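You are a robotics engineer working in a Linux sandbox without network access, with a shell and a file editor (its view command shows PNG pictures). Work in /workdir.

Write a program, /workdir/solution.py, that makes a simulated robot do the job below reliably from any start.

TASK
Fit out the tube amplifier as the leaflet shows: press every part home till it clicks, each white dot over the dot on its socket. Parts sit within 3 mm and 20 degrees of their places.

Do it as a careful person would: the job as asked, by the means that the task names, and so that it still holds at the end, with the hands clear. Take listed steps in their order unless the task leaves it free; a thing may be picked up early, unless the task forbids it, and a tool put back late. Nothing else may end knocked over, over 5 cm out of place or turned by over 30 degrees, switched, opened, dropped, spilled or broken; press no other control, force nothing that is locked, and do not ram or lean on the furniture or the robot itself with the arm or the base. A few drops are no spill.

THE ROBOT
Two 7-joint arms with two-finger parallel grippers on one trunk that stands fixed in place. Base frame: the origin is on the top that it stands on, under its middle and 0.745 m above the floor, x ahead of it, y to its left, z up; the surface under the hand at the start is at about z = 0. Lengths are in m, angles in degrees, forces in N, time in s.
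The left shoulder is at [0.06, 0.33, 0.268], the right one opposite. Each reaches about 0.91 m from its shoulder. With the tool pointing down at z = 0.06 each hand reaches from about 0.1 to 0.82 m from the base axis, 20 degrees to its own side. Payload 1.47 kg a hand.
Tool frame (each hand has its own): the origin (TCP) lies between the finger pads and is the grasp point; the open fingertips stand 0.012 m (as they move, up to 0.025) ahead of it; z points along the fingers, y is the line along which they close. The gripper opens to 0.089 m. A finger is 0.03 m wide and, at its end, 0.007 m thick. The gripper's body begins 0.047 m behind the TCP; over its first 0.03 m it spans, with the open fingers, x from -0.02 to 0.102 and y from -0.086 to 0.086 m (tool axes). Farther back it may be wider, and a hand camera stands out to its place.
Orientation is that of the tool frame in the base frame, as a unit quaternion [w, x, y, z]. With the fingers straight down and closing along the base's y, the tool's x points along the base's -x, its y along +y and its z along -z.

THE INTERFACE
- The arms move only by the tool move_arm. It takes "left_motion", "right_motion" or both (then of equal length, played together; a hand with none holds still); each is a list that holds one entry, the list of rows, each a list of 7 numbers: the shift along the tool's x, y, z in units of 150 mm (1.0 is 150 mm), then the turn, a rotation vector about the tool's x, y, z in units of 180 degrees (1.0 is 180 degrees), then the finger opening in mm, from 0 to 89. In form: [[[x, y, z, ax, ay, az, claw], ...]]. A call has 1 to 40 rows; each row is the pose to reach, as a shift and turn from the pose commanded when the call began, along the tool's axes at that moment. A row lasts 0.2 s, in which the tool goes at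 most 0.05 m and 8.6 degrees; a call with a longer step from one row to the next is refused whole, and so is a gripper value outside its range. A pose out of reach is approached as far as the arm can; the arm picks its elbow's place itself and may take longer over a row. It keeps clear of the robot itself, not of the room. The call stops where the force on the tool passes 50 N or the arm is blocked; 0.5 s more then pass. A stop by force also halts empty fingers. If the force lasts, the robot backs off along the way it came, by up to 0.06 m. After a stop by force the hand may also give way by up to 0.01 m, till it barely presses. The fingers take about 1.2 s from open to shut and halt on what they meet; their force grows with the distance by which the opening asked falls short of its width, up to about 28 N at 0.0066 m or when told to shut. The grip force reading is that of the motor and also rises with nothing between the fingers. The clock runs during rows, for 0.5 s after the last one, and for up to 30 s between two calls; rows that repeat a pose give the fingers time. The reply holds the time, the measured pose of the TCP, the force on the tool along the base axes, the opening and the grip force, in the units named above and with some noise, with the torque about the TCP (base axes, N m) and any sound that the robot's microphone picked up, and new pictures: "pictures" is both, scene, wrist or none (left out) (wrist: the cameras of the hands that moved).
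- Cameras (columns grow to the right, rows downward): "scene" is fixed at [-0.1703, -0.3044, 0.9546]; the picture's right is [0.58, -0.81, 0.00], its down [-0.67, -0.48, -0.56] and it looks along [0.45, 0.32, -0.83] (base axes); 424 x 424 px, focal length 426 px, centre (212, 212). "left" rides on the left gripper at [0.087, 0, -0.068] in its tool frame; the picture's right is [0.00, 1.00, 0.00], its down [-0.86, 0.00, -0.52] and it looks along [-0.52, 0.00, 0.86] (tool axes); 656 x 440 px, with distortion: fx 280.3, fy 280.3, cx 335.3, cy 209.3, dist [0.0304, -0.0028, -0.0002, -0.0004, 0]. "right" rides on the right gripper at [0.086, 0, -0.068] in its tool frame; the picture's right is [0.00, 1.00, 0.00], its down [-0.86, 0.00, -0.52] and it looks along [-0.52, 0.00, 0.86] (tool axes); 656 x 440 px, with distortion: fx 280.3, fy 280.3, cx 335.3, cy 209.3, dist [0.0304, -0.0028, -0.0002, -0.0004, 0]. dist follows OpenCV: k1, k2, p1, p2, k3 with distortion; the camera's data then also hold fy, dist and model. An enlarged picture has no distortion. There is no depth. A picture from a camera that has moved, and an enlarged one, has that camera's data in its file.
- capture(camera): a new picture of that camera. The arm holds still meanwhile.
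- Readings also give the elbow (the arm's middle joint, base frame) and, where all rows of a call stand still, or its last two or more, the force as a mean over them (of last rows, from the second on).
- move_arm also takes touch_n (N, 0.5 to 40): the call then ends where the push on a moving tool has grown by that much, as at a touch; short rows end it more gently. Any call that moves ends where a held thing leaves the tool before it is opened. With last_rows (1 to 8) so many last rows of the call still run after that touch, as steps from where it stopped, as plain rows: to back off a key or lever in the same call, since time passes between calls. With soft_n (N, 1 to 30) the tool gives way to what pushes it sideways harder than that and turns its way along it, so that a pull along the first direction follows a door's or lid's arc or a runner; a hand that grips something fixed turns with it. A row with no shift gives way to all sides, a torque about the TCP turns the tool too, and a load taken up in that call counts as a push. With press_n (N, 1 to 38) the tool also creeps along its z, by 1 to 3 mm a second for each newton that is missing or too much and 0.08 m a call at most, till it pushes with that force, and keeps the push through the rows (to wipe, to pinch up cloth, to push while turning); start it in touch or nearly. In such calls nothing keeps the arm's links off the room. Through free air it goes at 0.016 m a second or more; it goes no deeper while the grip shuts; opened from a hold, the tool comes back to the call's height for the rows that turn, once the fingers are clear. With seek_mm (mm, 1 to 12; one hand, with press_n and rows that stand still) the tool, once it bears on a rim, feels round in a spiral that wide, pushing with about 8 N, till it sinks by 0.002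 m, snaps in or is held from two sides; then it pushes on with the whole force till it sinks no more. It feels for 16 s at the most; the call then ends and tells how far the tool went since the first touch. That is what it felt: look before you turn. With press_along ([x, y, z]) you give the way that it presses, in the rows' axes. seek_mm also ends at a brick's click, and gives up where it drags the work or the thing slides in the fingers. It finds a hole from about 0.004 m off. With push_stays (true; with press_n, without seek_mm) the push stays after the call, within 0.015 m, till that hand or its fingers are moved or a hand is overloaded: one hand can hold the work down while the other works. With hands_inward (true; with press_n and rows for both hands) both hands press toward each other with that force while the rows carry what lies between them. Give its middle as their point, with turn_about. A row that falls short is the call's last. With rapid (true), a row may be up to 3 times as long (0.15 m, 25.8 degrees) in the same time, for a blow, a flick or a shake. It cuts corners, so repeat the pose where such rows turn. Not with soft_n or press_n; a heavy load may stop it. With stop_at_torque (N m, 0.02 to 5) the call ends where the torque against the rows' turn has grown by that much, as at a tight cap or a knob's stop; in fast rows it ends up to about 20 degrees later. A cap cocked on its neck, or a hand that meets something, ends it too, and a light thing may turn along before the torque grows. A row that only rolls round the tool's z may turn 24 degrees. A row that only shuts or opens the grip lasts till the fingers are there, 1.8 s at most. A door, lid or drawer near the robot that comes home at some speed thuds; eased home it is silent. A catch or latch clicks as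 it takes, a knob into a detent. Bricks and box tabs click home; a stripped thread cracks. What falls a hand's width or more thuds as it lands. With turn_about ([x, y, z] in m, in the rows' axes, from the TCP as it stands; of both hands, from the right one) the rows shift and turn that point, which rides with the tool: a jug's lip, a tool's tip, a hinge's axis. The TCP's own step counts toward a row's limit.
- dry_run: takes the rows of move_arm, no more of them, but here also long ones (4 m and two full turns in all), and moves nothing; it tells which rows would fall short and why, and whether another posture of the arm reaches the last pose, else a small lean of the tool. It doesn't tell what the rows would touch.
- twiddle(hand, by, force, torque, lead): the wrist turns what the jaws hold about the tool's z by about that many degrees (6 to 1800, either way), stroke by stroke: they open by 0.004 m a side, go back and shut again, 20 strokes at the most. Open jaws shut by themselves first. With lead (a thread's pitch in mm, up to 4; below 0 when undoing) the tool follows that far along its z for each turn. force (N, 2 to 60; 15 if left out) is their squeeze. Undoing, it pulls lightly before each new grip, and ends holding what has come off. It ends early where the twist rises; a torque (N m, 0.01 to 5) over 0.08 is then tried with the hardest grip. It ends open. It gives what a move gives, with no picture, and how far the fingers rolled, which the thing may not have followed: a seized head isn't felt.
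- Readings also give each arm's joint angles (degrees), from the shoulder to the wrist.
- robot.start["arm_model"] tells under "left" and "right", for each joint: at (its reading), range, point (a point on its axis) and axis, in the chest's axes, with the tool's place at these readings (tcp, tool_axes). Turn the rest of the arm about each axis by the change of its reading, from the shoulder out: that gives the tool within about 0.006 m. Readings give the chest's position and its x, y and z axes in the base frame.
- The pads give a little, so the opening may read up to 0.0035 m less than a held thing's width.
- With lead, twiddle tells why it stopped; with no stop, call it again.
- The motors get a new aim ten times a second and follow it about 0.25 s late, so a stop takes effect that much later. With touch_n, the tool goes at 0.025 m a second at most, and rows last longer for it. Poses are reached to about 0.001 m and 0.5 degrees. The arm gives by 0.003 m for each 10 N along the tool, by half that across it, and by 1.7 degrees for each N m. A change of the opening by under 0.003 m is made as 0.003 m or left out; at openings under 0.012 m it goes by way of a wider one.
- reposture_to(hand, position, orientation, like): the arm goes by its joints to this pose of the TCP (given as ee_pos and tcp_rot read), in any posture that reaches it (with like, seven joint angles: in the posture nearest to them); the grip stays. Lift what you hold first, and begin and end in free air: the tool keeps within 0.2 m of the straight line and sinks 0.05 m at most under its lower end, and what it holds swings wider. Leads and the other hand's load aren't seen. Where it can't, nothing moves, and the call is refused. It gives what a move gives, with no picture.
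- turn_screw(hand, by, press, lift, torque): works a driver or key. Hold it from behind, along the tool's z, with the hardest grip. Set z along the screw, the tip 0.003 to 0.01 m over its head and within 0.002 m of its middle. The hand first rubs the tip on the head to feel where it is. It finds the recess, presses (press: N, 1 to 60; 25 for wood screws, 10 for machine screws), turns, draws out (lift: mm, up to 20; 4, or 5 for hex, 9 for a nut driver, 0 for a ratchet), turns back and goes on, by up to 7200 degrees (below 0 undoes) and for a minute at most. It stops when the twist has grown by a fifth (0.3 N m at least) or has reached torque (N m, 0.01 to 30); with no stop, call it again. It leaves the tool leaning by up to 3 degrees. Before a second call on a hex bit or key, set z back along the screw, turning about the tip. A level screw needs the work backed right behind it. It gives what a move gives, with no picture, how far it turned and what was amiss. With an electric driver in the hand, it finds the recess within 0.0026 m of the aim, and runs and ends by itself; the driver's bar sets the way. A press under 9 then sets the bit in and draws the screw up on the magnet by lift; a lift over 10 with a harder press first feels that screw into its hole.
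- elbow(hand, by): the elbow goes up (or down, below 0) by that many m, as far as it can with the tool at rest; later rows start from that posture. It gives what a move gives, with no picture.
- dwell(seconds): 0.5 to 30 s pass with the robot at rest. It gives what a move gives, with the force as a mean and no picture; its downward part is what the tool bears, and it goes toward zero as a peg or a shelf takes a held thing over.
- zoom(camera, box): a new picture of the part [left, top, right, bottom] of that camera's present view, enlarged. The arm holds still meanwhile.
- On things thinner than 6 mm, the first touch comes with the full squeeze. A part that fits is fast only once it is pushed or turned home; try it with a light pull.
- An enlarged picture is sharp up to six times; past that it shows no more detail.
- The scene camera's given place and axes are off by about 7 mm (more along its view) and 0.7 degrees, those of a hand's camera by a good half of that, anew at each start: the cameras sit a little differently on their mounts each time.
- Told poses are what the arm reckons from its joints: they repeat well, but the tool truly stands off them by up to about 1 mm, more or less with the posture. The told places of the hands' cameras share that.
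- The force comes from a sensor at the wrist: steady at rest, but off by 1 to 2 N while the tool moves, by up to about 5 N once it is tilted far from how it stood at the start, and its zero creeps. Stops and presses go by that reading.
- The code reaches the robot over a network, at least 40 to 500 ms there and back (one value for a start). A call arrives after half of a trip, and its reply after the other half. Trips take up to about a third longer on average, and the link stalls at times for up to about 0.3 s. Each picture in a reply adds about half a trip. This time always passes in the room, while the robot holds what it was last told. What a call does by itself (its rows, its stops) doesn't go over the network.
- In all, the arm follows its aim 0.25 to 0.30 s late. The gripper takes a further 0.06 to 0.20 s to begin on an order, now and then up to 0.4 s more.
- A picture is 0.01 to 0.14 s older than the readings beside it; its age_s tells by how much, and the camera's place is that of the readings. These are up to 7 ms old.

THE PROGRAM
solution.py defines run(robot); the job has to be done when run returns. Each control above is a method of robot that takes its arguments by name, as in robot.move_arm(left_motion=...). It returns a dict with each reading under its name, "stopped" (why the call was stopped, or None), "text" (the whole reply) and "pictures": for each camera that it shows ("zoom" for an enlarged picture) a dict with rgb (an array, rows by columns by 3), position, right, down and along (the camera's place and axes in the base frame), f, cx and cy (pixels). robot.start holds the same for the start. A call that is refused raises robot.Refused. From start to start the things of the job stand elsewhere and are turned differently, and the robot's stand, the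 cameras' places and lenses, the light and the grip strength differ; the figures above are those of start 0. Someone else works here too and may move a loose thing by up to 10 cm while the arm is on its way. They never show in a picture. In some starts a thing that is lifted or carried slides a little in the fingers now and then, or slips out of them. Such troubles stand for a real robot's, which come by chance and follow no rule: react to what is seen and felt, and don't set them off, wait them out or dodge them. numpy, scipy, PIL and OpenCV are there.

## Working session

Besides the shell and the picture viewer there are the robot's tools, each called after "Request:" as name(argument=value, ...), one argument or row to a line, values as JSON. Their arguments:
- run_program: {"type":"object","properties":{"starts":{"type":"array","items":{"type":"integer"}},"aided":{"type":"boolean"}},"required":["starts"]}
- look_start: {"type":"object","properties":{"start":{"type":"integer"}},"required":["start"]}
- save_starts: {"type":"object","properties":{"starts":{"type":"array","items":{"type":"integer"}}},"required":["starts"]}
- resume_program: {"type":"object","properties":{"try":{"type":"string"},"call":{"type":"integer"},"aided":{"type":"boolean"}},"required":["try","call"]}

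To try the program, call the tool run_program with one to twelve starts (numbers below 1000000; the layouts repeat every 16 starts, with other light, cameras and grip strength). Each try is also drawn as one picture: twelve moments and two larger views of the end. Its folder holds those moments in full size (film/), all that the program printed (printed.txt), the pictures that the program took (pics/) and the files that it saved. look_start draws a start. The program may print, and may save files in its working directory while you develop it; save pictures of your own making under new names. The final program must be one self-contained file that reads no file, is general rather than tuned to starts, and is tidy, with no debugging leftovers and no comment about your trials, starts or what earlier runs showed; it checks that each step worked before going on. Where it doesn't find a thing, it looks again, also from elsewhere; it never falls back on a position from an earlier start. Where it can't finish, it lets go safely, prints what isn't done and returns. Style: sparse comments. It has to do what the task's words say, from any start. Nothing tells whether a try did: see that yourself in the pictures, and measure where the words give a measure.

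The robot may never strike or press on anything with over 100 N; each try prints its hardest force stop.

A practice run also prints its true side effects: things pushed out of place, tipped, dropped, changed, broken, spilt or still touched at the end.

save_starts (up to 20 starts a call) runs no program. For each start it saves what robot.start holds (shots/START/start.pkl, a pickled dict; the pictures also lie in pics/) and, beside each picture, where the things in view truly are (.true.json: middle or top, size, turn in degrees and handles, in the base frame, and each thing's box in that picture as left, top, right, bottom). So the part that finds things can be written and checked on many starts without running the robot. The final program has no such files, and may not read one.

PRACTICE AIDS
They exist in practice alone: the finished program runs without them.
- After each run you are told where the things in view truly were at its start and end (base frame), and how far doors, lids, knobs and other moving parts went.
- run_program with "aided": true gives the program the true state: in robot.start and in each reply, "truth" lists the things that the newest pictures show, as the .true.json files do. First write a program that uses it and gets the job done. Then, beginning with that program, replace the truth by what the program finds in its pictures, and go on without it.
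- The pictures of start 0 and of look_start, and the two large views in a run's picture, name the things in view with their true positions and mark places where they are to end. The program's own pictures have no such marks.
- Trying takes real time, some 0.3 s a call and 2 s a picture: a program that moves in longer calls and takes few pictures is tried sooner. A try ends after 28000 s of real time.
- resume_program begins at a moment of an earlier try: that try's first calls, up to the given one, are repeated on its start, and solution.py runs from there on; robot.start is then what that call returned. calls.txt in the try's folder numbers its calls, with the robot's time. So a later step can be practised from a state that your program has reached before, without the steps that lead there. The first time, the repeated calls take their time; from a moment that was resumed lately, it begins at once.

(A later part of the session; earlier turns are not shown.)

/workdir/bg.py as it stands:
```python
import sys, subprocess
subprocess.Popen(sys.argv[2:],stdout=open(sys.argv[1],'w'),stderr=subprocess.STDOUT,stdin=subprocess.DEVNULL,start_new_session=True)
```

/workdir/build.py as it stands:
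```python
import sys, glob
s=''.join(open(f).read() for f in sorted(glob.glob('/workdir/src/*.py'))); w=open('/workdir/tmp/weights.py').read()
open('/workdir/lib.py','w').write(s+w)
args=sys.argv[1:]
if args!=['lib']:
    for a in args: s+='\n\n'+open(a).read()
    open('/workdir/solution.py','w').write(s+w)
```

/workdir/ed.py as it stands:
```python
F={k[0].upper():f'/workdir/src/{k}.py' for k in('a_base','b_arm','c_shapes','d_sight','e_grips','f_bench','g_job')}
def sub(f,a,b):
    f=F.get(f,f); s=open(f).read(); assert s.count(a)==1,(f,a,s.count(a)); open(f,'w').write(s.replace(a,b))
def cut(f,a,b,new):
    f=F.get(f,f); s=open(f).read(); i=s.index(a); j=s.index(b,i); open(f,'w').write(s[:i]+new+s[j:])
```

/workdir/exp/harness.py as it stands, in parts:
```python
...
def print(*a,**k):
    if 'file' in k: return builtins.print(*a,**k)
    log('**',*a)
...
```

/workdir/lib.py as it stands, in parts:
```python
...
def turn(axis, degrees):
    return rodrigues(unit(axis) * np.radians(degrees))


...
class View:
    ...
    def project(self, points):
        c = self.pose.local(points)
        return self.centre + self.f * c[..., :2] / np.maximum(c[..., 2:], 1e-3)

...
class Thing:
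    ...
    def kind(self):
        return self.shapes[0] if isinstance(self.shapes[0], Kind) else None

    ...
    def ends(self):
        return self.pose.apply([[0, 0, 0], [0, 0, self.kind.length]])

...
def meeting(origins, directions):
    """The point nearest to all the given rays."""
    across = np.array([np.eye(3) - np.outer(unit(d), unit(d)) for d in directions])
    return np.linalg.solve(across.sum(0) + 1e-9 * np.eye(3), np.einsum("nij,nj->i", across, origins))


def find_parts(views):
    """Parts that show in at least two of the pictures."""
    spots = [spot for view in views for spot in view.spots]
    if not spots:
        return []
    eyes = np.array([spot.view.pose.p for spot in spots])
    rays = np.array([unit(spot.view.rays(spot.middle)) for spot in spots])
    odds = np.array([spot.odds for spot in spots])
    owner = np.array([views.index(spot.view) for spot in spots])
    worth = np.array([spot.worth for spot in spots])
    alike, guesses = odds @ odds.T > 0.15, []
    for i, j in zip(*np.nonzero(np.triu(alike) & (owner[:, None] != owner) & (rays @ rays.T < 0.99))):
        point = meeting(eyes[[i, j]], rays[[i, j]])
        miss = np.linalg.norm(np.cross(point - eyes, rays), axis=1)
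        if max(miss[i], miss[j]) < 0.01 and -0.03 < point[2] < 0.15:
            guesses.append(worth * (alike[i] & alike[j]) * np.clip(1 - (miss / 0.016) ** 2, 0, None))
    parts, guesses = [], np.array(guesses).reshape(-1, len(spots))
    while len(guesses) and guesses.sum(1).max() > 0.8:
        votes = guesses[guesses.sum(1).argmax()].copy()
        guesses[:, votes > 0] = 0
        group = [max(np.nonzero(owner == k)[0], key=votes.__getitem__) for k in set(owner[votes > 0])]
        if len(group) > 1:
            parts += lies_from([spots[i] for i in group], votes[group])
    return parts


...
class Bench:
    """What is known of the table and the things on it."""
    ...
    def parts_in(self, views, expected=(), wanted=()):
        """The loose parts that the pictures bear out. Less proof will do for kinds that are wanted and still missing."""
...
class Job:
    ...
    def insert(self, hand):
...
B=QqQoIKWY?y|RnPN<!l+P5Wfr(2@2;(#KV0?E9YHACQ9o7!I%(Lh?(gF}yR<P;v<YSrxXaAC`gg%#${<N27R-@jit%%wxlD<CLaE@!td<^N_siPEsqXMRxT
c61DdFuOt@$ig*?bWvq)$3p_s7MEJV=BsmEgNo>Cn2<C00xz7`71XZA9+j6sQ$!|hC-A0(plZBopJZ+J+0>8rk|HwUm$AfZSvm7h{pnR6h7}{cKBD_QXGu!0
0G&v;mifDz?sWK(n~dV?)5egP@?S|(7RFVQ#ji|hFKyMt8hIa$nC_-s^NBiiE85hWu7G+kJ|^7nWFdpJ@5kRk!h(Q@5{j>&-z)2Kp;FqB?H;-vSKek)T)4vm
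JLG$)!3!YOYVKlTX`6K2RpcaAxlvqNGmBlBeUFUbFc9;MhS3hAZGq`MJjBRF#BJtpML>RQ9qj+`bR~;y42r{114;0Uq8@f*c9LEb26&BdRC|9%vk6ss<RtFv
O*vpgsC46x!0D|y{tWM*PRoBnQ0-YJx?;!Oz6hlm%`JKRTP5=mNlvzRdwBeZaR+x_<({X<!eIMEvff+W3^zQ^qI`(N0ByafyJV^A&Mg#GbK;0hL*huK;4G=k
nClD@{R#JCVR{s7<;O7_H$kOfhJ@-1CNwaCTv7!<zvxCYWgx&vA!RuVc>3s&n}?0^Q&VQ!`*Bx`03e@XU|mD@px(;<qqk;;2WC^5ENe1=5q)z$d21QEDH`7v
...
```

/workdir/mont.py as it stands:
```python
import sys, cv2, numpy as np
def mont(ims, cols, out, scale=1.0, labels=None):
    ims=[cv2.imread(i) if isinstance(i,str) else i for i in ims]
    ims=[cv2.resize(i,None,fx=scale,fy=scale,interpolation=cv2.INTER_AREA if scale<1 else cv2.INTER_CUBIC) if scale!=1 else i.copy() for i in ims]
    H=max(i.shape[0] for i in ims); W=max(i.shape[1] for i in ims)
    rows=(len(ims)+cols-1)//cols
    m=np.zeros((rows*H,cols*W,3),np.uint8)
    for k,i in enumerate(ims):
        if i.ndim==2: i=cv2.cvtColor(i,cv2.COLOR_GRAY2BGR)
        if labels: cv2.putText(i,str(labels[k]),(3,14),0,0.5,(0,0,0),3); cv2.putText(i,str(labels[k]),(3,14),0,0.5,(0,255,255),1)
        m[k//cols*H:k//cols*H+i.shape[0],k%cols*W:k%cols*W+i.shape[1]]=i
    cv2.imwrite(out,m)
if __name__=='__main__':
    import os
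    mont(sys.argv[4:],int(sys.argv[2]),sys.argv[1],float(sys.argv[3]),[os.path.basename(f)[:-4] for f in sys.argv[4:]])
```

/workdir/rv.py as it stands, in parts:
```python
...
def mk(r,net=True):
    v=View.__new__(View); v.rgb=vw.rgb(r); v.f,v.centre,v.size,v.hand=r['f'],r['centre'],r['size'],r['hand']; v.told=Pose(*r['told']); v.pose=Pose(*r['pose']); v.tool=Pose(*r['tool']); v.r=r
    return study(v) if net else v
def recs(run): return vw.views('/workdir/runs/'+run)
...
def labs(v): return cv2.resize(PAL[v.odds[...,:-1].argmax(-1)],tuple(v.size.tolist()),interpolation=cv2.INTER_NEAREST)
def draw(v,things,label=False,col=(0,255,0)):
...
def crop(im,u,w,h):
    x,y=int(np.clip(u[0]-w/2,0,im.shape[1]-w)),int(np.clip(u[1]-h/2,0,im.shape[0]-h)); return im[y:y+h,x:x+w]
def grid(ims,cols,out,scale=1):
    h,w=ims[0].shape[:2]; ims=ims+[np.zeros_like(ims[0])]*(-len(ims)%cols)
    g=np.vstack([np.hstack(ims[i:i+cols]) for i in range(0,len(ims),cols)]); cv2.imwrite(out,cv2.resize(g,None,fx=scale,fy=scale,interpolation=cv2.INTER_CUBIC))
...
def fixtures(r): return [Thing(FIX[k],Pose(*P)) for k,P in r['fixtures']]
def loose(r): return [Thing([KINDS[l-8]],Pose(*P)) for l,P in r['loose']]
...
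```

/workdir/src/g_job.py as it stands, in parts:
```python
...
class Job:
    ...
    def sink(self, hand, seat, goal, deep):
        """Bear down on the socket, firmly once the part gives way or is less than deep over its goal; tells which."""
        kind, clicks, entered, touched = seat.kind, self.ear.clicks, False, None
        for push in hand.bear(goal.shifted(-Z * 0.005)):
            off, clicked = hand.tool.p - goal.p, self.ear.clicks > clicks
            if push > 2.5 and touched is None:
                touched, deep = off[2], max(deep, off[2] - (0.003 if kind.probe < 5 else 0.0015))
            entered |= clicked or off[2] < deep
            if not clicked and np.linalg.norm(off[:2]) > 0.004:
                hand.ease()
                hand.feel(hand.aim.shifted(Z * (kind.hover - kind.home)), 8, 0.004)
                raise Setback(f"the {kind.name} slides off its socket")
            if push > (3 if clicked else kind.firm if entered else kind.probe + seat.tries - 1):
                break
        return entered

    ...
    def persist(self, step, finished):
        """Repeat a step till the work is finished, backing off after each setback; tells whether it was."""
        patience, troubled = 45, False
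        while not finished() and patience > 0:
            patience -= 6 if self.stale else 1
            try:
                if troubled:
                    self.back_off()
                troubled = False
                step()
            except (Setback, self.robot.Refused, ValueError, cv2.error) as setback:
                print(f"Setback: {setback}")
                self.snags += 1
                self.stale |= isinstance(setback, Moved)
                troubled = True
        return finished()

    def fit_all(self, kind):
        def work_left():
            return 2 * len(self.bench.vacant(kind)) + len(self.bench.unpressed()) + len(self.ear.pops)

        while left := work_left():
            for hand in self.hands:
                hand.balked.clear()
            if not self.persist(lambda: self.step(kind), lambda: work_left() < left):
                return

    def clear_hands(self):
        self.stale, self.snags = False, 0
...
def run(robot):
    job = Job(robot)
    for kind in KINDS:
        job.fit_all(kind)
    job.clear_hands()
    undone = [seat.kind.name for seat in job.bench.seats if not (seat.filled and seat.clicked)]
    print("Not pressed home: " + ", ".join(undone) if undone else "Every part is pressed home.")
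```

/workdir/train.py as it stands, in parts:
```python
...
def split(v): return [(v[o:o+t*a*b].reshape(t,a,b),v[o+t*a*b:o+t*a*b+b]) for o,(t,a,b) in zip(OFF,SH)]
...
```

```bash
cd /workdir; export OMP_NUM_THREADS=1; cat train.py; grep -n "fit(\|edges(" mkds.py track.py inhand.py | cut -c1-140; du -cm ds/b030* | tail -1; du -cm ds/b033* | tail -1; du -cm ds/b034* | tail -1; du -cm ds/b037* | tail -1; du -cm ds/a*.pkl | tail -1; free -m
```

```text
import os; os.environ['OMP_NUM_THREADS']=os.environ['OPENBLAS_NUM_THREADS']='1'
import numpy as np, cv2, pickle, glob, sys, time, multiprocessing as mp
from scipy.linalg.blas import sgemm
cv2.setNumThreads(0); F=np.float32
NC=15; WID=[24,32,32,32,32]; ENC=[1,1,2,1,1]; UNIT=16.
def shapes():
    S=[(9,12,WID[0])]
    for i,w in enumerate(WID):
        if i: S.append((1,4*WID[i-1],w))
        S+=[(9,w,w)]*ENC[i]
    for i in (3,2,1,0): S+=[(1,WID[i+1],WID[i]),(9,WID[i],WID[i])]
    return S+[(1,WID[0],NC+3)]
SH=shapes(); SIZES=[t*a*b+b for t,a,b in SH]; OFF=np.r_[0,np.cumsum(SIZES)]
def split(v): return [(v[o:o+t*a*b].reshape(t,a,b),v[o+t*a*b:o+t*a*b+b]) for o,(t,a,b) in zip(OFF,SH)]
def padded(x):
    H,W,C=x.shape; p=np.zeros((H+3,W+2,C),F); p[1:H+1,1:W+1]=x; return p.reshape(-1,C)
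def c3(p,w,H,W):
    n=H*(W+2); y=np.empty((n,w.shape[2]),F)
    for a in range(0,n,1024):
        b=min(n,a+1024); yt=y[a:b].T
        for t in range(9):
            o=t//3*(W+2)+t%3; sgemm(1.,w[t].T,p[a+o:b+o].T,1. if t else 0.,yt,overwrite_c=1)
    return y.reshape(H,W+2,-1)[:,:W]
def fold(x): H,W,C=x.shape; return x.reshape(H//2,2,W//2,2,C).transpose(0,2,1,3,4).reshape(H//2,W//2,4*C)
def unfold(x): H,W,C=x.shape; return x.reshape(H,W,2,2,C//4).transpose(0,2,1,3,4).reshape(2*H,2*W,C//4)
def forward(P,img):
    tape=[]; it=iter(range(len(P)))
    def conv(x):
        i=next(it); w,b=P[i]; H,W,C=x.shape
        if len(w)==9: p=padded(x); y=c3(p,w[:],H,W)+b
        else: p=x.reshape(-1,C); y=(p@w[0]+b).reshape(H,W,-1)
        tape.append(p); return y
    acts=[]
    def relu(x): np.maximum(x,0,out=x); acts.append(x); return x
    x=relu(conv(fold(img))); skips=[]
    for i in range(5):
        if i: x=relu(conv(fold(x)))
        for _ in range(ENC[i]): y=conv(x); y+=x; x=relu(y)
        skips.append(x)
    for i in (3,2,1,0):
        x=relu(skips[i]+conv(x).repeat(2,0).repeat(2,1)); y=conv(x); y+=x; x=relu(y)
    return conv(x),tape,acts
def backward(P,PT,G,d,tape,acts):
    idx=[len(P)]
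    def conv(d,need=True):
        idx[0]-=1; i=idx[0]; w,_=P[i]; gw,gb=G[i]; p=tape[i]; H,W,C=d.shape
        if len(w)==1:
            d2=d.reshape(-1,C); gw[0]+=p.T@d2; gb+=np.ones(len(d2),F)@d2; return (d2@w[0].T).reshape(H,W,-1)
        q=padded(d); n=H*(W+2); gb+=np.ones(len(q),F)@q
        for a in range(0,n,1024):
            b=min(n,a+1024); qt=q[W+3+a:W+3+b].T
            for t in range(9):
                o=t//3*(W+2)+t%3; sgemm(1.,qt,p[a+o:b+o].T,1.,gw[t].T,trans_b=1,overwrite_c=1)
        return c3(q,PT[i],H,W) if need else None
    def relu(d): return d*(acts.pop()>0)
    d=conv(d); ds=[]
    for i in range(4):
        d=relu(d); d=relu(d+conv(d)); ds.append(d)
        d=conv(d[::2,::2]+d[1::2,::2]+d[::2,1::2]+d[1::2,1::2])
    for i in (4,3,2,1,0):
        if i<4: d=d+ds[i]
        for _ in range(ENC[i]): d=relu(d); d=d+conv(d)
        if i: d=unfold(conv(relu(d)))
    conv(relu(d),False)
def prep(rgb): return (np.sqrt(rgb.astype(F))*F(.25)-F(2.6))
class Data:
    def __init__(s,pats):
        s.groups=[]; s.hard=[]; s.bar=.3
        for pat,w in pats:
            items=[]
            for f in sorted(glob.glob(f'/workdir/ds/{pat}.pkl')):
                ms=pickle.load(open(f,'rb'))
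                if 'jpg' in ms[0]: items+=[m for m in ms for _ in range({'take':2,'press_home':2,'look':2,'extra_view':2,'lay':2}.get(m['why'],1))]; continue
                mm=np.memmap(f[:-3]+'bin',np.uint8,'r')
                for m in ms: H,W,_=m['shape']; o=m['at']; m['a']=np.asarray(mm[o:o+H*W*3]).reshape(H,W,3); m['b']=np.asarray(mm[o+H*W*3:o+H*W*5]).reshape(H,W,2); items.append(m)
            if items: s.groups.append((items,w))
        s.spr=[(np.load(f[:-9]+'.npy',mmap_mode='r'),np.load(f)) for f in glob.glob('/workdir/ds/spr*_ends.npy')]
        s.p=np.array([w for _,w in s.groups]); s.p=s.p/s.p.sum()
    def pick(s,r):
        g=s.groups[r.choice(len(s.groups),p=s.p)][0]; return s.open(g[r.integers(len(g))])
    def open(s,m):
        if 'jpg' not in m: return m
        a=cv2.imdecode(m['jpg'],1); b=cv2.imdecode(m['png'],0); W=a.shape[1]; return dict(m,src=m,a=a,b=np.dstack([b[:,:W],b[:,W:]]))
    def crop(s,r,m,c,mmpx,S,target=None,jit=.3):
        target=target or np.exp(r.uniform(np.log(.5),np.log(1.6))); k=np.clip(mmpx/target,.55,1.35); a=r.uniform(0,7)
        A=k*np.array([[np.cos(a),-np.sin(a)],[np.sin(a),np.cos(a)]])*(1+r.normal(0,.03,2))*[r.choice([-1,1]),1]
        M=np.c_[A,S/2+r.uniform(-jit,jit,2)*S-A@c]
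        rgb=cv2.warpAffine(m['a'],M,(S,S),flags=cv2.INTER_CUBIC if r.random()<.6 else cv2.INTER_LINEAR,borderMode=cv2.BORDER_REFLECT).astype(F)
        ids,hs=cv2.split(cv2.warpAffine(m['b'],M,(S,S),flags=cv2.INTER_NEAREST,borderValue=(255,0)))
        e=m['ends'].copy(); e[:,1:3]=e[:,1:3]@A.T+M[:,2]; e[:,3:5]=e[:,3:5]@A.T+M[:,2]
        return rgb,ids,hs,e,mmpx/k
    def part(s,r,m):
        w=(m['vis']*m['ends'][:,5]**2>120)*(m['ends'][:,5]<2.1)*m.get('focus',1)
        if w.sum()==0: return None
        w=w*np.array([2,1,1.3,1.3,1.5,1.3,2.5])[m['ends'][:,0].astype(int)-8]
        i=r.choice(len(w),p=w/w.sum()); e=m['ends'][i]; return i,(e[1:3]+e[3:5])/2,e[5]
    def sprite(s,r,rgb,ids,hs,ends,mm):
        A,E=s.spr[r.integers(len(s.spr))]; i=r.integers(len(E)); e=E[i]; S=len(ids); mm=np.clip(mm*np.exp(r.normal(0,.15)),.42,1.7); a=r.uniform(0,7); k=.45/mm
        fing=np.argwhere(ids[20:-20,20:-20]==7); c=fing[r.integers(len(fing)),::-1]+20+r.normal(0,12/mm,2) if len(fing)>50 and e[5] else r.uniform(10,S-10,2)
        M=k*np.array([[np.cos(a),-np.sin(a)],[np.sin(a),np.cos(a)]]); M=np.c_[M,c-M@[43.5,43.5]]; im=np.asarray(A[i]).astype(F)/255
        warp=lambda x,sg:cv2.warpAffine(cv2.GaussianBlur(x,(0,0),sg),M,(S,S))
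        soft=warp(im[...,:4],r.uniform(.42,1.)/k); al,h,gr,sh=cv2.split(warp(im[...,3:],.25/k)); body=al>.5
        front=((ids==7)|(ids==255))&(r.random()<.75 or not e[5])
        if ((ids==255)&body).sum()>.1*body.sum() and not e[5] or (front&body).sum()>.6*body.sum() or body.sum()<20: return ends
        if not e[5] and ((ids>=16)&(ids<255)&body).sum()>.05*body.sum(): return ends
        keep=1-cv2.GaussianBlur(front.astype(F),(0,0),.7); rgb*=(1-sh*keep)[...,None]**F(.6)
        bg=cv2.blur(rgb,(int(14/mm)|1,)*2)/255; sa=soft[...,3:]
        col=(np.maximum(soft[...,:3]*F(1.11)/np.maximum(sa,.02),0)**F(2.2)+(gr/np.maximum(al,.3))[...,None]*np.maximum(bg,0)**F(2.2))**F(1/2.2)*255
        if r.random()<.5: col+=F(r.uniform(0,1))*(col*sa+rgb*(1-sa)-cv2.GaussianBlur(col*sa+rgb*(1-sa),(0,0),1.2))
        col=np.clip(col+r.standard_normal((S,S,1),F)*F(r.uniform(0,3)),0,255); sa=sa*keep[...,None]; rgb+=(col-rgb)*sa
        body&=~front; ids[body]=16+len(ends); hs[body]=np.clip(h[body]/al[body]*255,0,255)
        return np.vstack([ends,np.r_[e[0],(e[1:5].reshape(2,2)@M[:,:2].T+M[:,2]).ravel(),mm]])
    def sample(s,r,S=160):
        m=s.pick(r); u=r.random(); p=s.part(r,m) if u<.62 else None; H,W,_=m['shape']
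        if p: c,mm=np.clip(p[1],30,[W-30,H-30]),p[2]
        elif u<.76 and len(m['sock']): c,mm=m['sock'][r.integers(len(m['sock']))].astype(float),m['scale']
        else: c,mm=r.uniform(50,[W-50,H-50]),m['scale']
        s.last=m.get('src',m),c,mm,0
        if len(s.hard)>200 and r.random()<.22: m,c,mm,_=s.last=s.hard.pop(r.integers(len(s.hard))); m=s.open(m)
        rgb,ids,hs,ends,mm=s.crop(r,m,c,mm,S)
        if r.random()<.15:
            k=cv2.GaussianBlur((ids==0).astype(F),(0,0),1.)[...,None]
            rgb=rgb*(1-k)+k*(rgb[...,r.permutation(3)]*r.uniform(.4,1.5,3).astype(F)+F(r.uniform(0,40)))
        if r.random()<.35:
            for _ in range(r.integers(1,4)):
                n=s.pick(r); p=s.part(r,n)
                if not p or p[2]/mm>1.35 or p[2]/mm<.5: continue
                a,b,h,e,_=s.crop(r,n,p[1],p[2],S,mm,.4); k=(b==16+p[0])
                if (cv2.dilate(k.astype(np.uint8),np.ones((5,5),np.uint8))&((b==255)|(b==7))).sum()>8: continue
                sh=cv2.blur(k.astype(F),(9,9)); rgb*=(1-F(r.uniform(0,.6))*np.roll(sh,r.integers(-3,4,2),(0,1)))[...,None]
                al=cv2.GaussianBlur(k.astype(F),(3,3),.6)[...,None]; rgb=rgb*(1-al)+a*al
                ids[k]=16+len(ends); hs[k]=h[k]; ends=np.vstack([ends,e[p[0]]])
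        if s.spr and r.random()<.4:
            for _ in range(r.integers(1,4)): ends=s.sprite(r,rgb,ids,hs,ends,mm)
        g=np.exp(r.normal(0,.16)+r.normal(0,.05,3)).astype(F); gam=F(np.exp(r.normal(0,.12)))
        rgb=255*(np.maximum(rgb,0)/255*g)**gam
        grey=rgb@np.full((3,1),1/3,F); rgb=grey+(rgb-grey)*F(np.exp(r.normal(0,.13)))
        if r.random()<.3: rgb=cv2.GaussianBlur(rgb,(0,0),r.uniform(.4,1.))
        if r.random()<.6: rgb+=r.standard_normal(rgb.shape,F)*F(r.uniform(0,5))
        return np.clip(rgb,0,255),ids,hs,ends
CW=np.array([1,1,1.3,1,1,1,4,.7,3,3,3,4,3,5,6],F); EYE=np.eye(NC+1,dtype=F)[:,:NC]
def loss(out,ids,hs,ends):
    lut=np.full(256,NC); lut[:8]=range(8); lut[16:16+len(ends)]=ends[:,0]; c=lut[ids]
    T=(EYE[c[::2,::2]]+EYE[c[1::2,::2]]+EYE[c[::2,1::2]]+EYE[c[1::2,1::2]])*F(.25); mass=T@np.ones(NC,F)
    w=cv2.dilate(T@CW,np.ones((5,5),np.uint8))*(mass>.9)
    z=out[...,:NC]; e=np.exp(np.clip(z-z.max(-1,keepdims=True),-40,0)); p=e/(e@np.ones(NC,F))[...,None]; n=F(w.size)
    d=np.zeros_like(out); d[...,:NC]=(p-T)*(w/n)[...,None]; l1=-(w*((T*np.log(p+1e-7))@np.ones(NC,F))).sum()/n
    i=ids[::2,::2]; k=(i==ids[1::2,1::2])&(i>=16)&(i<255); l2=np.zeros(3)
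    if k.any():
        j=i[k]-16; yy,xx=np.nonzero(k); u=np.stack([xx,yy],1)*2+.5; mid=(ends[:,1:3]+ends[:,3:5])/2; n=np.hypot(*(ends[:,3:5]-ends[:,1:3]).T)
        t=np.c_[(mid[j]-u)/UNIT,(hs[::2,::2][k]/255+hs[1::2,1::2][k]/255)-1]
        area=np.bincount(j)[j]; size=n[j]+20/ends[j,5].clip(.6,1.3)
        ww=(.15*np.minimum(area,60)/60/area)[:,None]*np.c_[(60/size)[:,None]*[.7,.7],np.where(ends[j,0]==12,6.,np.where(ends[j,0]>12,4.,2.5))]
        er=out[k][:,NC:]-t; eps=np.array([.15,.15,.5]); rt=np.sqrt(er**2+eps**2)
        e=ww*(rt-eps); l2=np.array([e[:,:2].sum(),e[ends[j,0]!=12,2].sum(),e[ends[j,0]==12,2].sum()]); dd=d[k]; dd[:,NC:]=ww*er/rt; d[k]=dd
    return d,l1,l2
def newton(G):
    X=G/(np.linalg.norm(G)+1e-9); tr=X.shape[0]>X.shape[1]; X=X.T if tr else X
    for _ in range(5): A=X@X.T; X=3.4445*X+(-4.775*A+2.0315*A@A)@X
    return X.T if tr else X
def quant(v,step=.22):
    q=v.copy(); ints=[]; sc=[]
    for i,(w,b) in enumerate(split(q)):
        s=np.float16(np.maximum(w.std()*(step if 0<i<len(SH)-1 else .04),np.abs(w).max()/127)).astype(F); n=np.round(w/s); w[:]=n*s; ints.append(n.astype(np.int8)); sc.append(s)
    return q,ints,sc
def work(W,Gs,seed,pats,B,conn):
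    r=np.random.default_rng(seed); D=pats; P=split(W); G=split(Gs)
    def step():
        Gs[:]=0; PT=[np.ascontiguousarray(w[::-1].transpose(0,2,1)) for w,_ in P]; L=np.zeros(4)
        for _ in range(B):
            rgb,ids,hs,ends=D.sample(r); out,tape,acts=forward(P,prep(rgb)); d,a,b=loss(out,ids,hs,ends); backward(P,PT,G,d,tape,acts); L+=np.r_[a,b]
            hard=a+b.sum()>D.bar; D.bar*=np.exp(.01*(hard-.24))
            if hard and D.last[3]<3 and len(D.hard)<3000: D.hard.append((*D.last[:3],D.last[3]+1))
        return L/B
    if conn is None: return step
    while conn.recv(): conn.send(step())
if __name__=='__main__':
    name,init,steps,lr,pats=sys.argv[1],sys.argv[2],int(sys.argv[3]),float(sys.argv[4]),Data(eval(sys.argv[5])); B=4
    N=OFF[-1]; W,G0,G1=[np.frombuffer(mp.RawArray('f',int(N)),F) for _ in range(3)]; r=np.random.default_rng(); V=np.zeros(N,F)
    if init=='-':
        for i,(w,b) in enumerate(split(V)):
            t,a,c=w.shape; w[:]=r.normal(0,np.sqrt(2/(t*a))*(.3 if t==9 and i else .1 if i==len(SH)-1 else .7),w.shape)
    else: V[:]=np.load(init)
    a,b=mp.Pipe(); pr=mp.Process(target=work,args=(W,G1,r.integers(1<<30),pats,B,b),daemon=True); pr.start(); step=work(W,G0,r.integers(1<<30),pats,B,None)
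    M=np.zeros(N,F); M2=np.zeros(N,F); t0=time.time(); acc=[]; gn=None
    for it in range(1,steps+1):
        f=it/steps; W[:]=quant(V)[0] if f>.93 else V
        a.send(1); L=(step()+a.recv())/2; g=(G0+G1)/(2*B); acc.append(L)
        n=np.linalg.norm(g); gn=n if gn is None else .98*gn+.02*min(n,2*gn); g*=min(1,2*gn/n)
        l=lr*min(1,it/100)*min(1,(1-f)/.6+.01); M=.95*M+.05*g; M2=.995*M2+.005*g*g; U=.95*M+.05*g
        A=(U/(1-.95**it)/(np.sqrt(M2/(1-.995**it))+1e-9)).astype(F)
        for i,((w,bb),(u,_),(aw,ab)) in enumerate(zip(split(V),split(U),split(A))):
            t,ci,co=w.shape; bb-=l*.5*ab
            if i==len(SH)-1: w-=l*.5*aw
            else: w*=1-l*.015; w-=l*newton(u.reshape(-1,co)).reshape(w.shape)
        if it%500==0 or it==50:
            print(it,np.mean(acc,0).round(4),round(time.time()-t0),flush=True); acc=[]; np.save(f'/workdir/tmp/{name}.npy',V)
    a.send(0); np.save(f'/workdir/tmp/{name}.npy',V)
mkds.py:59:            tr=fit([q],vs,(6,4,3),slack=(.0008,.002))
mkds.py:62:            fit([p],vs,(8,5,3),slack=(.0005,.001))
mkds.py:77:            fit([Fixed(s,P) for s,P in now]+[Fixed([k],P) for i,(k,P) in enumerate(parts) if i not in held],[v],(4,3),slack=(.000
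track.py:11:    trim=fit(things,S,(16,10,6,4,3),slack=(.006,.012))
track.py:32:def red_fit(t,vs,B):
track.py:44:        sc,tilt,az,ax=max(best,key=lambda b:b[0]); s=Slide([JEWEL],along(m-ax*.009,ax)); s.pose=s.pose.shifted(-Z*B.gap_under(s)
track.py:51:            fit([Fixed(s,P) for s,P in fx]+[Fixed([q['kind']],q['P']) for q in Pl if q['a']<=i<=q['b'] and q['fresh']==0],[v],(4
track.py:58:            fit([t],vs,(10,8,5,3)); p['free']=t.tilt
track.py:61:            if k is JEWEL: red_fit(t,vs,B)
track.py:63:        s=Fixed([k],p['P']); fit([s],vs,(4,)); p['support']=s.support
401	total
275	total
476	total
421	total
85	total
               total        used        free      shared  buff/cache   available
Mem:            3984         567        2568          13        1125        3417
Swap:              0           0           0
```

```bash
cd /workdir; export OMP_NUM_THREADS=1; python3 bg.py tmp/mk38.log python3 mkds.py 038_start161 038_start162 038_start164 038_start166 038_start168 038_start170; sleep 560; cat tmp/mk38.log | cut -c1-200; cat tmp/ev38_net7.log | cut -c1-170
```

```text
038_start161 223 220 82 bad [ 2469.5  5729.4 10494.2]
038_start162 223 223 86 bad [2562.  5847.2 9323.5]
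038_start164 224 219 92 bad [ 2317.   6006.2 18329.4]
038_start166 237 237 82 bad [ 2695.   5956.  12002.6]
038_start168 221 221 84 bad [ 3932.  7578. 11999.]
038_start170 252 249 94 bad [ 3782.   6852.8 12303.7]
160 138 MISSING power tube 90 False
160 539 pass_over small tube  sense 0.05 sup 0.76
160 598 pass_over small tube  sense -0.02 sup 0.88
160 681 pass_over small tube  sense 0.06 sup 0.52
161 393 MISSING capacitor 0 True
161 606 pass_over small tube  sense 0.05 sup 0.97
161 749 pass_over small tube  sense 0.01 sup 0.50
162 179 pass_over power tube nominal [-2.5  0.7 -6.4  6.6] est [-5.6  2.8 -0.4  2.4] 0.52 53
162 541 pass_over small tube  sense 0.05 sup 0.82
162 666 pass_over small tube  sense 0.09 sup 0.73
163 717 MISSING shield 90 False
163 580 pass_over small tube  sense 0.09 sup 0.67
163 580 pass_over small tube nominal [ 0.8 -0.8  1.6  1. ] est [ 6.4 -1.3 -2.7  2.8] 0.67 28
163 587 pass_over small tube  sense 0.05 sup 0.67
163 587 pass_over small tube nominal [ 5.9 -1.1 -1.7  2.2] est [ 5.1 -1.3 -0.9  1.9] 0.67 29
163 670 pass_over small tube  sense -0.01 sup 0.72
163 752 pass_over small tube  sense -0.10 sup 0.82
164 231 pass_over power tube nominal [-1.3  1.1 -1.3  1.2] est [-4.3  2.1 -1.   0.8] 0.51 54
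164 365 pass_over capacitor nominal [-1.9  1.1  0.2  3. ] est [-5.1  1.5  0.6  2.5] 0.66 76
164 468 pass_over capacitor nominal [-1.7  0.8 -0.5  0. ] est [-5.5  1.   1.3  1.2] 0.63 78
166 269 MISSING power tube 91 True
166 360 inspect power tube nominal [-0.1  0.4  0.6  1.2] est [-0.2  0.6 -2.5  1.2] 0.76 322
166 550 pass_over small tube  sense 0.03 sup 0.84
166 638 pass_over small tube  sense 0.03 sup 0.76
166 720 pass_over small tube  sense 0.03 sup 0.94
168 44 rectifier tube as  err 3.7 tilt 87 est 89  sense 0.65 sup 0.95 main
168 308 MISSING power tube 91 True
168 1093 MISSING knob 0 True
168 68 inspect rectifier tube nominal [-0.7 -0.3 -3.1  0.6] est [ 0.3  0.1 -3.2  0.1] 0.57 245
168 128 inspect power tube nominal [-1.6 -0.5 -0.6  0.5] est [-0.2 -0.  -3.   0.5] 0.78 338
168 540 pass_over small tube  sense 0.06 sup 0.60
168 667 pass_over small tube  sense -0.04 sup 0.84
168 677 inspect small tube nominal [-2.1 -2.   0.9  3.4] est [-2.7 -1.6 -1.3  3.2] 0.73 78
170 69 inspect rectifier tube nominal [ 1.   0.  -2.5  0.4] est [ 0.1  0.1 -2.9  0.4] 0.65 305
170 138 inspect power tube nominal [ 0.8  0.1 -1.3  0.2] est [ 0.   0.  -2.6  0.5] 0.67 323
170 207 inspect power tube nominal [-1.   0.2 -1.8  1.3] est [ 0.5 -0.6 -3.   0.3] 0.65 326
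170 387 inspect power tube nominal [ 1.1 -2.5 -1.7  2.6] est [ 0.3 -0.3 -3.   0.8] 0.66 329
170 702 pass_over small tube  sense -0.06 sup 0.84
170 787 pass_over small tube  sense 0.08 sup 0.03
170 787 pass_over small tube nominal [ 2.3 -1.  -2.   2.8] est [ 5.1 -1.  -1.4  2.9] 0.03 1
172 147 MISSING power tube 91 True
172 756 shield as  err 2.1 tilt 90 est 88 FLIP sense 0.04 sup 0.88 
172 815 shield as  err 4.2 tilt 90 est 85 FLIP sense 0.08 sup 0.88 
172 68 inspect rectifier tube nominal [-0.3 -0.9 -2.4  0.8] est [ 0.3 -0.3 -2.8  0.1] 0.77 344
172 94 pass_over rectifier tube nominal [-3.5  0.  -0.1  0.1] est [-5.5 -0.  -1.   1.2] 0.53 78
172 567 pass_over small tube  sense 0.04 sup 0.89
172 627 pass_over small tube  sense 0.09 sup 0.69
172 710 pass_over small tube  sense -0.07 sup 0.74
172 887 pass_over shield nominal [-2.3  0.5  0.3  1.9] est [-4.9  0.9 -0.2  1.6] 0.38 43
173 677 pass_over small tube  sense 0.03 sup 0.71
173 737 pass_over small tube  sense -0.06 sup 0.70
173 820 pass_over small tube  sense 0.04 sup 0.77
175 532 pass_over small tube  sense 0.06 sup 0.72
175 654 pass_over small tube  sense 0.05 sup 0.71
175 723 inspect shield nominal [-0.6  0.1 -0.4  0.3] est [-0.1 -0.2  2.8  0.2] 0.92 163
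175 782 inspect shield nominal [-0.2 -0.4 -1.6  0.3] est [ 0.7 -0.1  2.7  1.1] 0.82 148
179 295 inspect power tube nominal [ 0.7 -1.5 -1.8  1.2] est [-0.1  0.2 -2.7  0.6] 0.65 320
179 504 inspect capacitor nominal [ 0.3 -1.8 -1.5  1.6] est [ 0.1 -0.4 -2.8  0.6] 0.68 307
179 565 pass_over small tube  sense 0.00 sup 0.53
('inspect', 'capacitor') 25 mean [-0.   0.1 -0.4  0.7  3. ] sd [0.3 0.4 1.2 0.3 0.4] max [0.7 0.9 2.8 1.4 3.6]
('inspect', 'power tube') 48 mean [-0.  -0.  -0.7  0.6  2.5] sd [0.3 0.3 1.3 0.3 0.2] max [1.  0.6 3.  1.8 2.8]
('inspect', 'rectifier tube') 14 mean [ 0.2 -0.  -1.2  0.3  3.1] sd [0.2 0.3 1.3 0.2 0.2] max [0.4 0.7 3.2 0.6 3.3]
('inspect', 'shield') 39 mean [ 0.1 -0.   0.7  0.9  3.7] sd [0.5 0.4 1.3 0.7 0.5] max [1.1 1.  2.8 4.1 4.3]
('inspect', 'small tube') 36 mean [0.  0.1 0.2 1.2 2.7] sd [0.7 0.5 1.1 0.6 0.3] max [2.7 1.6 2.5 3.2 3.4]
('look', 'capacitor') 25 mean [1.3 1.8 0. ] sd [0.6 1.3 0. ] max [3.  4.5 0. ]
('look', 'knob') 34 mean [1.  0.4 0. ] sd [0.4 1.  0. ] max [2.4 3.8 0. ]
('look', 'pilot jewel') 2 mean [2.5 0.  0. ] sd [0.4 0.  0. ] max [2.9 0.  0. ]
('look', 'power tube') 47 mean [1.5 1.4 0. ] sd [0.6 1.3 0. ] max [2.9 5.9 0. ]
('look', 'rectifier tube') 13 mean [1.4 1.4 0. ] sd [0.7 0.9 0. ] max [3.7 3.  0. ]
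('look', 'shield') 38 mean [1.5 1.5 0. ] sd [0.6 1.3 0. ] max [2.8 4.6 0. ]
('look', 'small tube') 48 mean [1.4 2.5 0. ] sd [0.5 2.1 0. ] max [3.1 9.5 0. ]
('missing', np.False_) 2
('missing', np.True_) 5
('pass_over', 'capacitor') 24 mean [-1.7  0.5  0.1  1.2  3.7] sd [1.6 0.7 0.7 0.7 0.4] max [5.5 1.9 1.5 2.9 4.1]
('pass_over', 'power tube') 38 mean [-1.3  0.4  0.4  1.3  2.2] sd [1.5 1.1 0.9 0.9 0.4] max [5.6 2.8 2.3 4.2 2.9]
('pass_over', 'rectifier tube') 16 mean [-0.2  0.1  0.5  1.2  2.1] sd [1.7 1.  0.9 0.7 0.3] max [5.5 2.1 1.9 3.3 2.6]
('pass_over', 'shield') 37 mean [ 0.2  0.2 -0.4  1.7  3.2] sd [1.5 0.9 1.  1.1 0.6] max [4.9 2.6 2.5 4.9 3.8]
('pass_over', 'small tube') 38 mean [ 1.2  0.  -0.7  1.6  0.3] sd [1.8 0.8 0.9 1.2 0.4] max [6.4 2.  2.8 6.7 1. ]
```

```bash
cd /workdir; export OMP_NUM_THREADS=1; cat > tmp/t3.py <<'E'
import sys; sys.path.insert(0,'/workdir')
from rv import *
ims=[]
for s,n in ((161,393),(166,269),(168,308),(168,1093),(172,147)):
    R=[r for r in recs(f'038_start{s}') if r['n']<=n][-2:]; V=[mk(r) for r in R]; b=R[1]; B=Bench([]); B.fixtures=fixtures(b)
    for q,f in zip(B.seats,b['done']): q.filled=f
    aim=meeting([v.pose.p for v in V],[v.pose.R@turn(X,12)@Z for v in V]); near=lambda P:[(p.kind.name,(p.middle*1000).round().tolist(),round(p.tilt),round(float(p.support),2),int(p.matched)) for p in P if np.linalg.norm(p.middle-aim)<.04]
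    L=[p for p in loose(b) if np.linalg.norm(p.middle-aim)<.15]
    print(s,n,'cands',near(find_parts(V)),'\n   plain',near(B.parts_in(V)),'\n   expected',near(B.parts_in(V,L)))
    for v in V: u=v.project(aim); ims+=[crop(draw(v,[]),u,200,160),crop(labs(v),u,200,160)]
grid(ims,8,'tmp/o.png',1)
E
python3 tmp/t3.py
```

```text
161 393 cands [] 
   plain [] 
   expected [('capacitor', [337.0, 535.0, 48.0], 0, 0.84, 103)]
166 269 cands [] 
   plain [] 
   expected [('power tube', [556.0, 288.0, 15.0], 91, 0.94, 135)]
168 308 cands [] 
   plain [] 
   expected [('power tube', [225.0, 89.0, 16.0], 94, 0.83, 88)]
168 1093 cands [] 
   plain [] 
   expected [('knob', [300.0, -400.0, 19.0], 0, 0.97, 65)]
172 147 cands [] 
   plain [] 
   expected [('power tube', [482.0, 474.0, 16.0], 93, 0.98, 160)]
```

View /workdir/tmp/o.png

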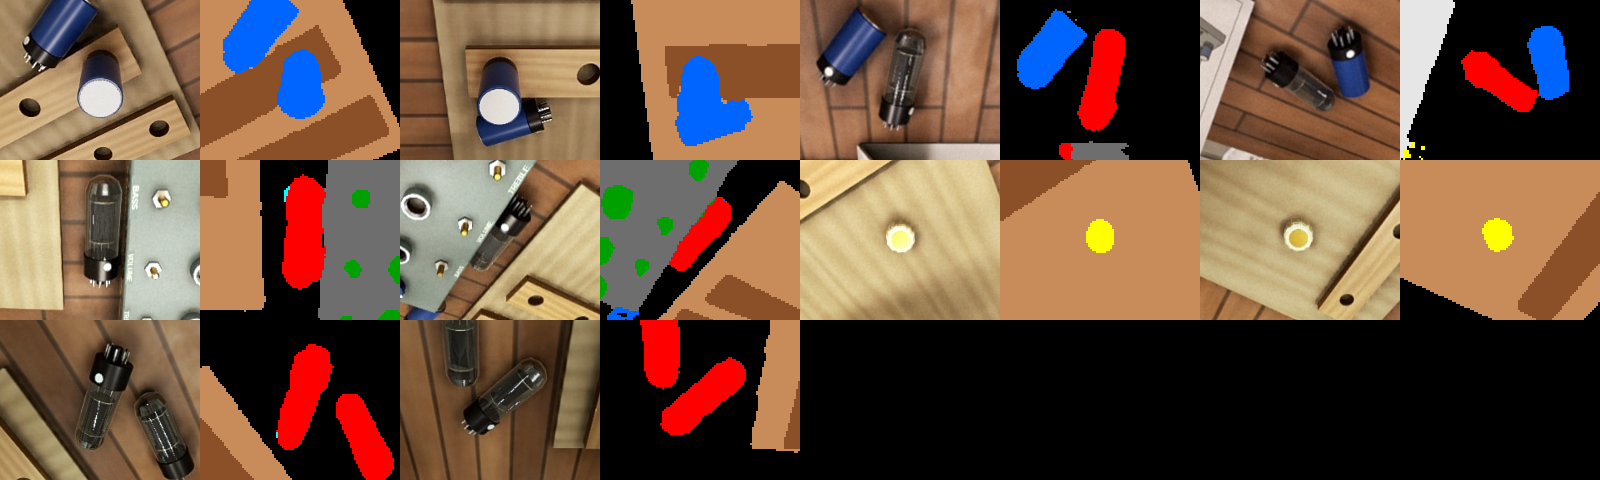

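```bash
cd /workdir; export OMP_NUM_THREADS=1; python3 - <<'E'
from ed import *
sub('D','''            guesses.append(worth * (alike[i] & alike[j]) * np.clip(1 - (miss / 0.016) ** 2, 0, None))''','''            low = 1 - 2 * abs(point[2] - 0.025)
            guesses.append(low * worth * (alike[i] & alike[j]) * np.clip(1 - (miss / 0.016) ** 2, 0, None))''')
E
python3 build.py lib; python3 tmp/t3.py | grep -v expected; python3 tmp/evs.py '03[478]_start*' | tail -1
```

```text
161 393 cands [] 
   plain [] 
166 269 cands [('power tube', [558.0, 290.0, 18.0], 112, 0.0, 0), ('power tube', [557.0, 285.0, 15.0], 86, 0.0, 0)] 
   plain [('power tube', [556.0, 288.0, 15.0], 91, 0.95, 138)] 
168 308 cands [('power tube', [226.0, 91.0, 18.0], 107, 0.0, 0), ('power tube', [225.0, 91.0, 17.0], 94, 0.0, 0)] 
   plain [('power tube', [225.0, 89.0, 17.0], 95, 0.86, 89)] 
168 1093 cands [('knob', [300.0, -400.0, 25.0], 7, 0.0, 0)] 
   plain [('knob', [300.0, -400.0, 19.0], 0, 0.99, 66)] 
172 147 cands [('power tube', [483.0, 474.0, 15.0], 94, 0.0, 0)] 
   plain [('power tube', [482.0, 474.0, 16.0], 93, 0.98, 162)] 
miss, off, extra, flipped [0 7 0 3]
```

```bash
cd /workdir; export OMP_NUM_THREADS=1; cp -r src tmp/src_ctx16b; python3 bg.py tmp/net8.log python3 train.py net8 tmp/net7.npy 50000 .004 "[('a?',.03),('a1[0-5]',.02),('a1[6-9]',.04),('a[23]?',.12),('b0[12]*',.02),('b030*',.16),('b033*',.2),('b034*',.16),('b037*',.16),('b038*',.09)]"; sleep 400; cat tmp/net8.log; tail -3 tmp/net7.log; free -m
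```

```text
50 [0.4995 0.1288 0.1012 0.068 ] 7
500 [0.7207 0.1604 0.1386 0.1063] 69
1000 [0.7557 0.1685 0.1452 0.1079] 137
1500 [0.7818 0.1807 0.1495 0.1156] 202
2000 [0.8058 0.1779 0.1481 0.1163] 268
2500 [0.7915 0.1789 0.1469 0.1168] 336
59000 [0.4994 0.1412 0.1253 0.1025] 10357
59500 [0.5124 0.1456 0.1251 0.0998] 10450
60000 [0.5151 0.1448 0.1274 0.0986] 10524
               total        used        free      shared  buff/cache   available
Mem:            3984        2490         714          14        1051        1493
Swap:              0           0           0
```

```bash
cd /workdir; python3 - <<'E'
from ed import *
sub('G','patience, troubled = 45, False','patience, troubled = 80, False')
sub('G','''    def fit_all(self, kind):
''','''    def fit_all(self, kind):
        """One step of the leaflet; tells whether it got done."""
''')
sub('G','''lambda: work_left() < left):
                return
''','''lambda: work_left() < left):
                return False
        return True
''')
sub('G','''        job.fit_all(kind)
''','''        if not job.fit_all(kind):
            break
''')
sub('G','kind.probe + seat.tries - 1)','kind.probe + min(seat.tries - 1, 6))')
E
sed -n '/# ---- the whole/,$p' src/g_job.py | tail -48; sleep 540; tail -1 tmp/net8.log
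```

```text
        else:
            self.set_down(hand)

    def persist(self, step, finished):
        """Repeat a step till the work is finished, backing off after each setback; tells whether it was."""
        patience, troubled = 80, False
        while not finished() and patience > 0:
            patience -= 6 if self.stale else 1
            try:
                if troubled:
                    self.back_off()
                troubled = False
                step()
            except (Setback, self.robot.Refused, ValueError, cv2.error) as setback:
                print(f"Setback: {setback}")
                self.snags += 1
                self.stale |= isinstance(setback, Moved)
                troubled = True
        return finished()

    def fit_all(self, kind):
        """One step of the leaflet; tells whether it got done."""
        def work_left():
            return 2 * len(self.bench.vacant(kind)) + len(self.bench.unpressed()) + len(self.ear.pops)

        while left := work_left():
            for hand in self.hands:
                hand.balked.clear()
            if not self.persist(lambda: self.step(kind), lambda: work_left() < left):
                return False
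        return True

    def clear_hands(self):
        self.stale, self.snags = False, 0
        self.persist(lambda: self.put_aside(self.holder()), lambda: not self.holder())
        for hand in sorted(self.hands, key=lambda hand: hand.tool.p[2]):
            with contextlib.suppress(Setback):
                self.park(hand)


def run(robot):
    job = Job(robot)
    for kind in KINDS:
        if not job.fit_all(kind):
            break
    job.clear_hands()
    undone = [seat.kind.name for seat in job.bench.seats if not (seat.filled and seat.clicked)]
    print("Not pressed home: " + ", ".join(undone) if undone else "Every part is pressed home.")
7000 [0.7826 0.1785 0.1525 0.112 ] 962
```

```bash
cd /workdir; ls runs/039_start180/film; python3 - <<'E'
import cv2,numpy as np
ims=[]
for s in range(180,192):
    im=cv2.imread(f'runs/039_start{s}/film.png'); t=im[400:600,1020:1220].copy(); f=sorted(__import__('glob').glob(f'runs/039_start{s}/film/*'))
    print(f[-3:]) if s==180 else 0
E
```

```text
00_0s.png
01_52s.png
02_135s.png
03_212s.png
04_331s.png
05_509s.png
06_782s.png
07_968s.png
08_1193s.png
09_1471s.png
10_1912s.png
11_2319s.png
['runs/039_start180/film/09_1471s.png', 'runs/039_start180/film/10_1912s.png', 'runs/039_start180/film/11_2319s.png']
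```

```bash
cd /workdir; cat > tmp/ends.py <<'E'
"""python3 tmp/ends.py RUN : last film frame of each start, side by side"""
import cv2,numpy as np,glob,sys
ims=[]
for d in sorted(glob.glob(f'/workdir/runs/{sys.argv[1]}_start*')):
    im=cv2.imread(sorted(glob.glob(d+'/film/*'))[-1]); h,w=im.shape[:2]; im=cv2.resize(im[int(.12*h):int(.8*h),int(.14*w):int(.9*w)],(456,408),interpolation=cv2.INTER_CUBIC)
    cv2.putText(im,d.split('start')[-1],(6,28),0,.9,(0,255,0),2); ims.append(im)
ims+=[0*ims[0]]*(-len(ims)%4); cv2.imwrite('/workdir/tmp/o.png',np.vstack([np.hstack(ims[i:i+4]) for i in range(0,len(ims),4)]))
E
python3 tmp/ends.py 039
```

```text
(no output)
```

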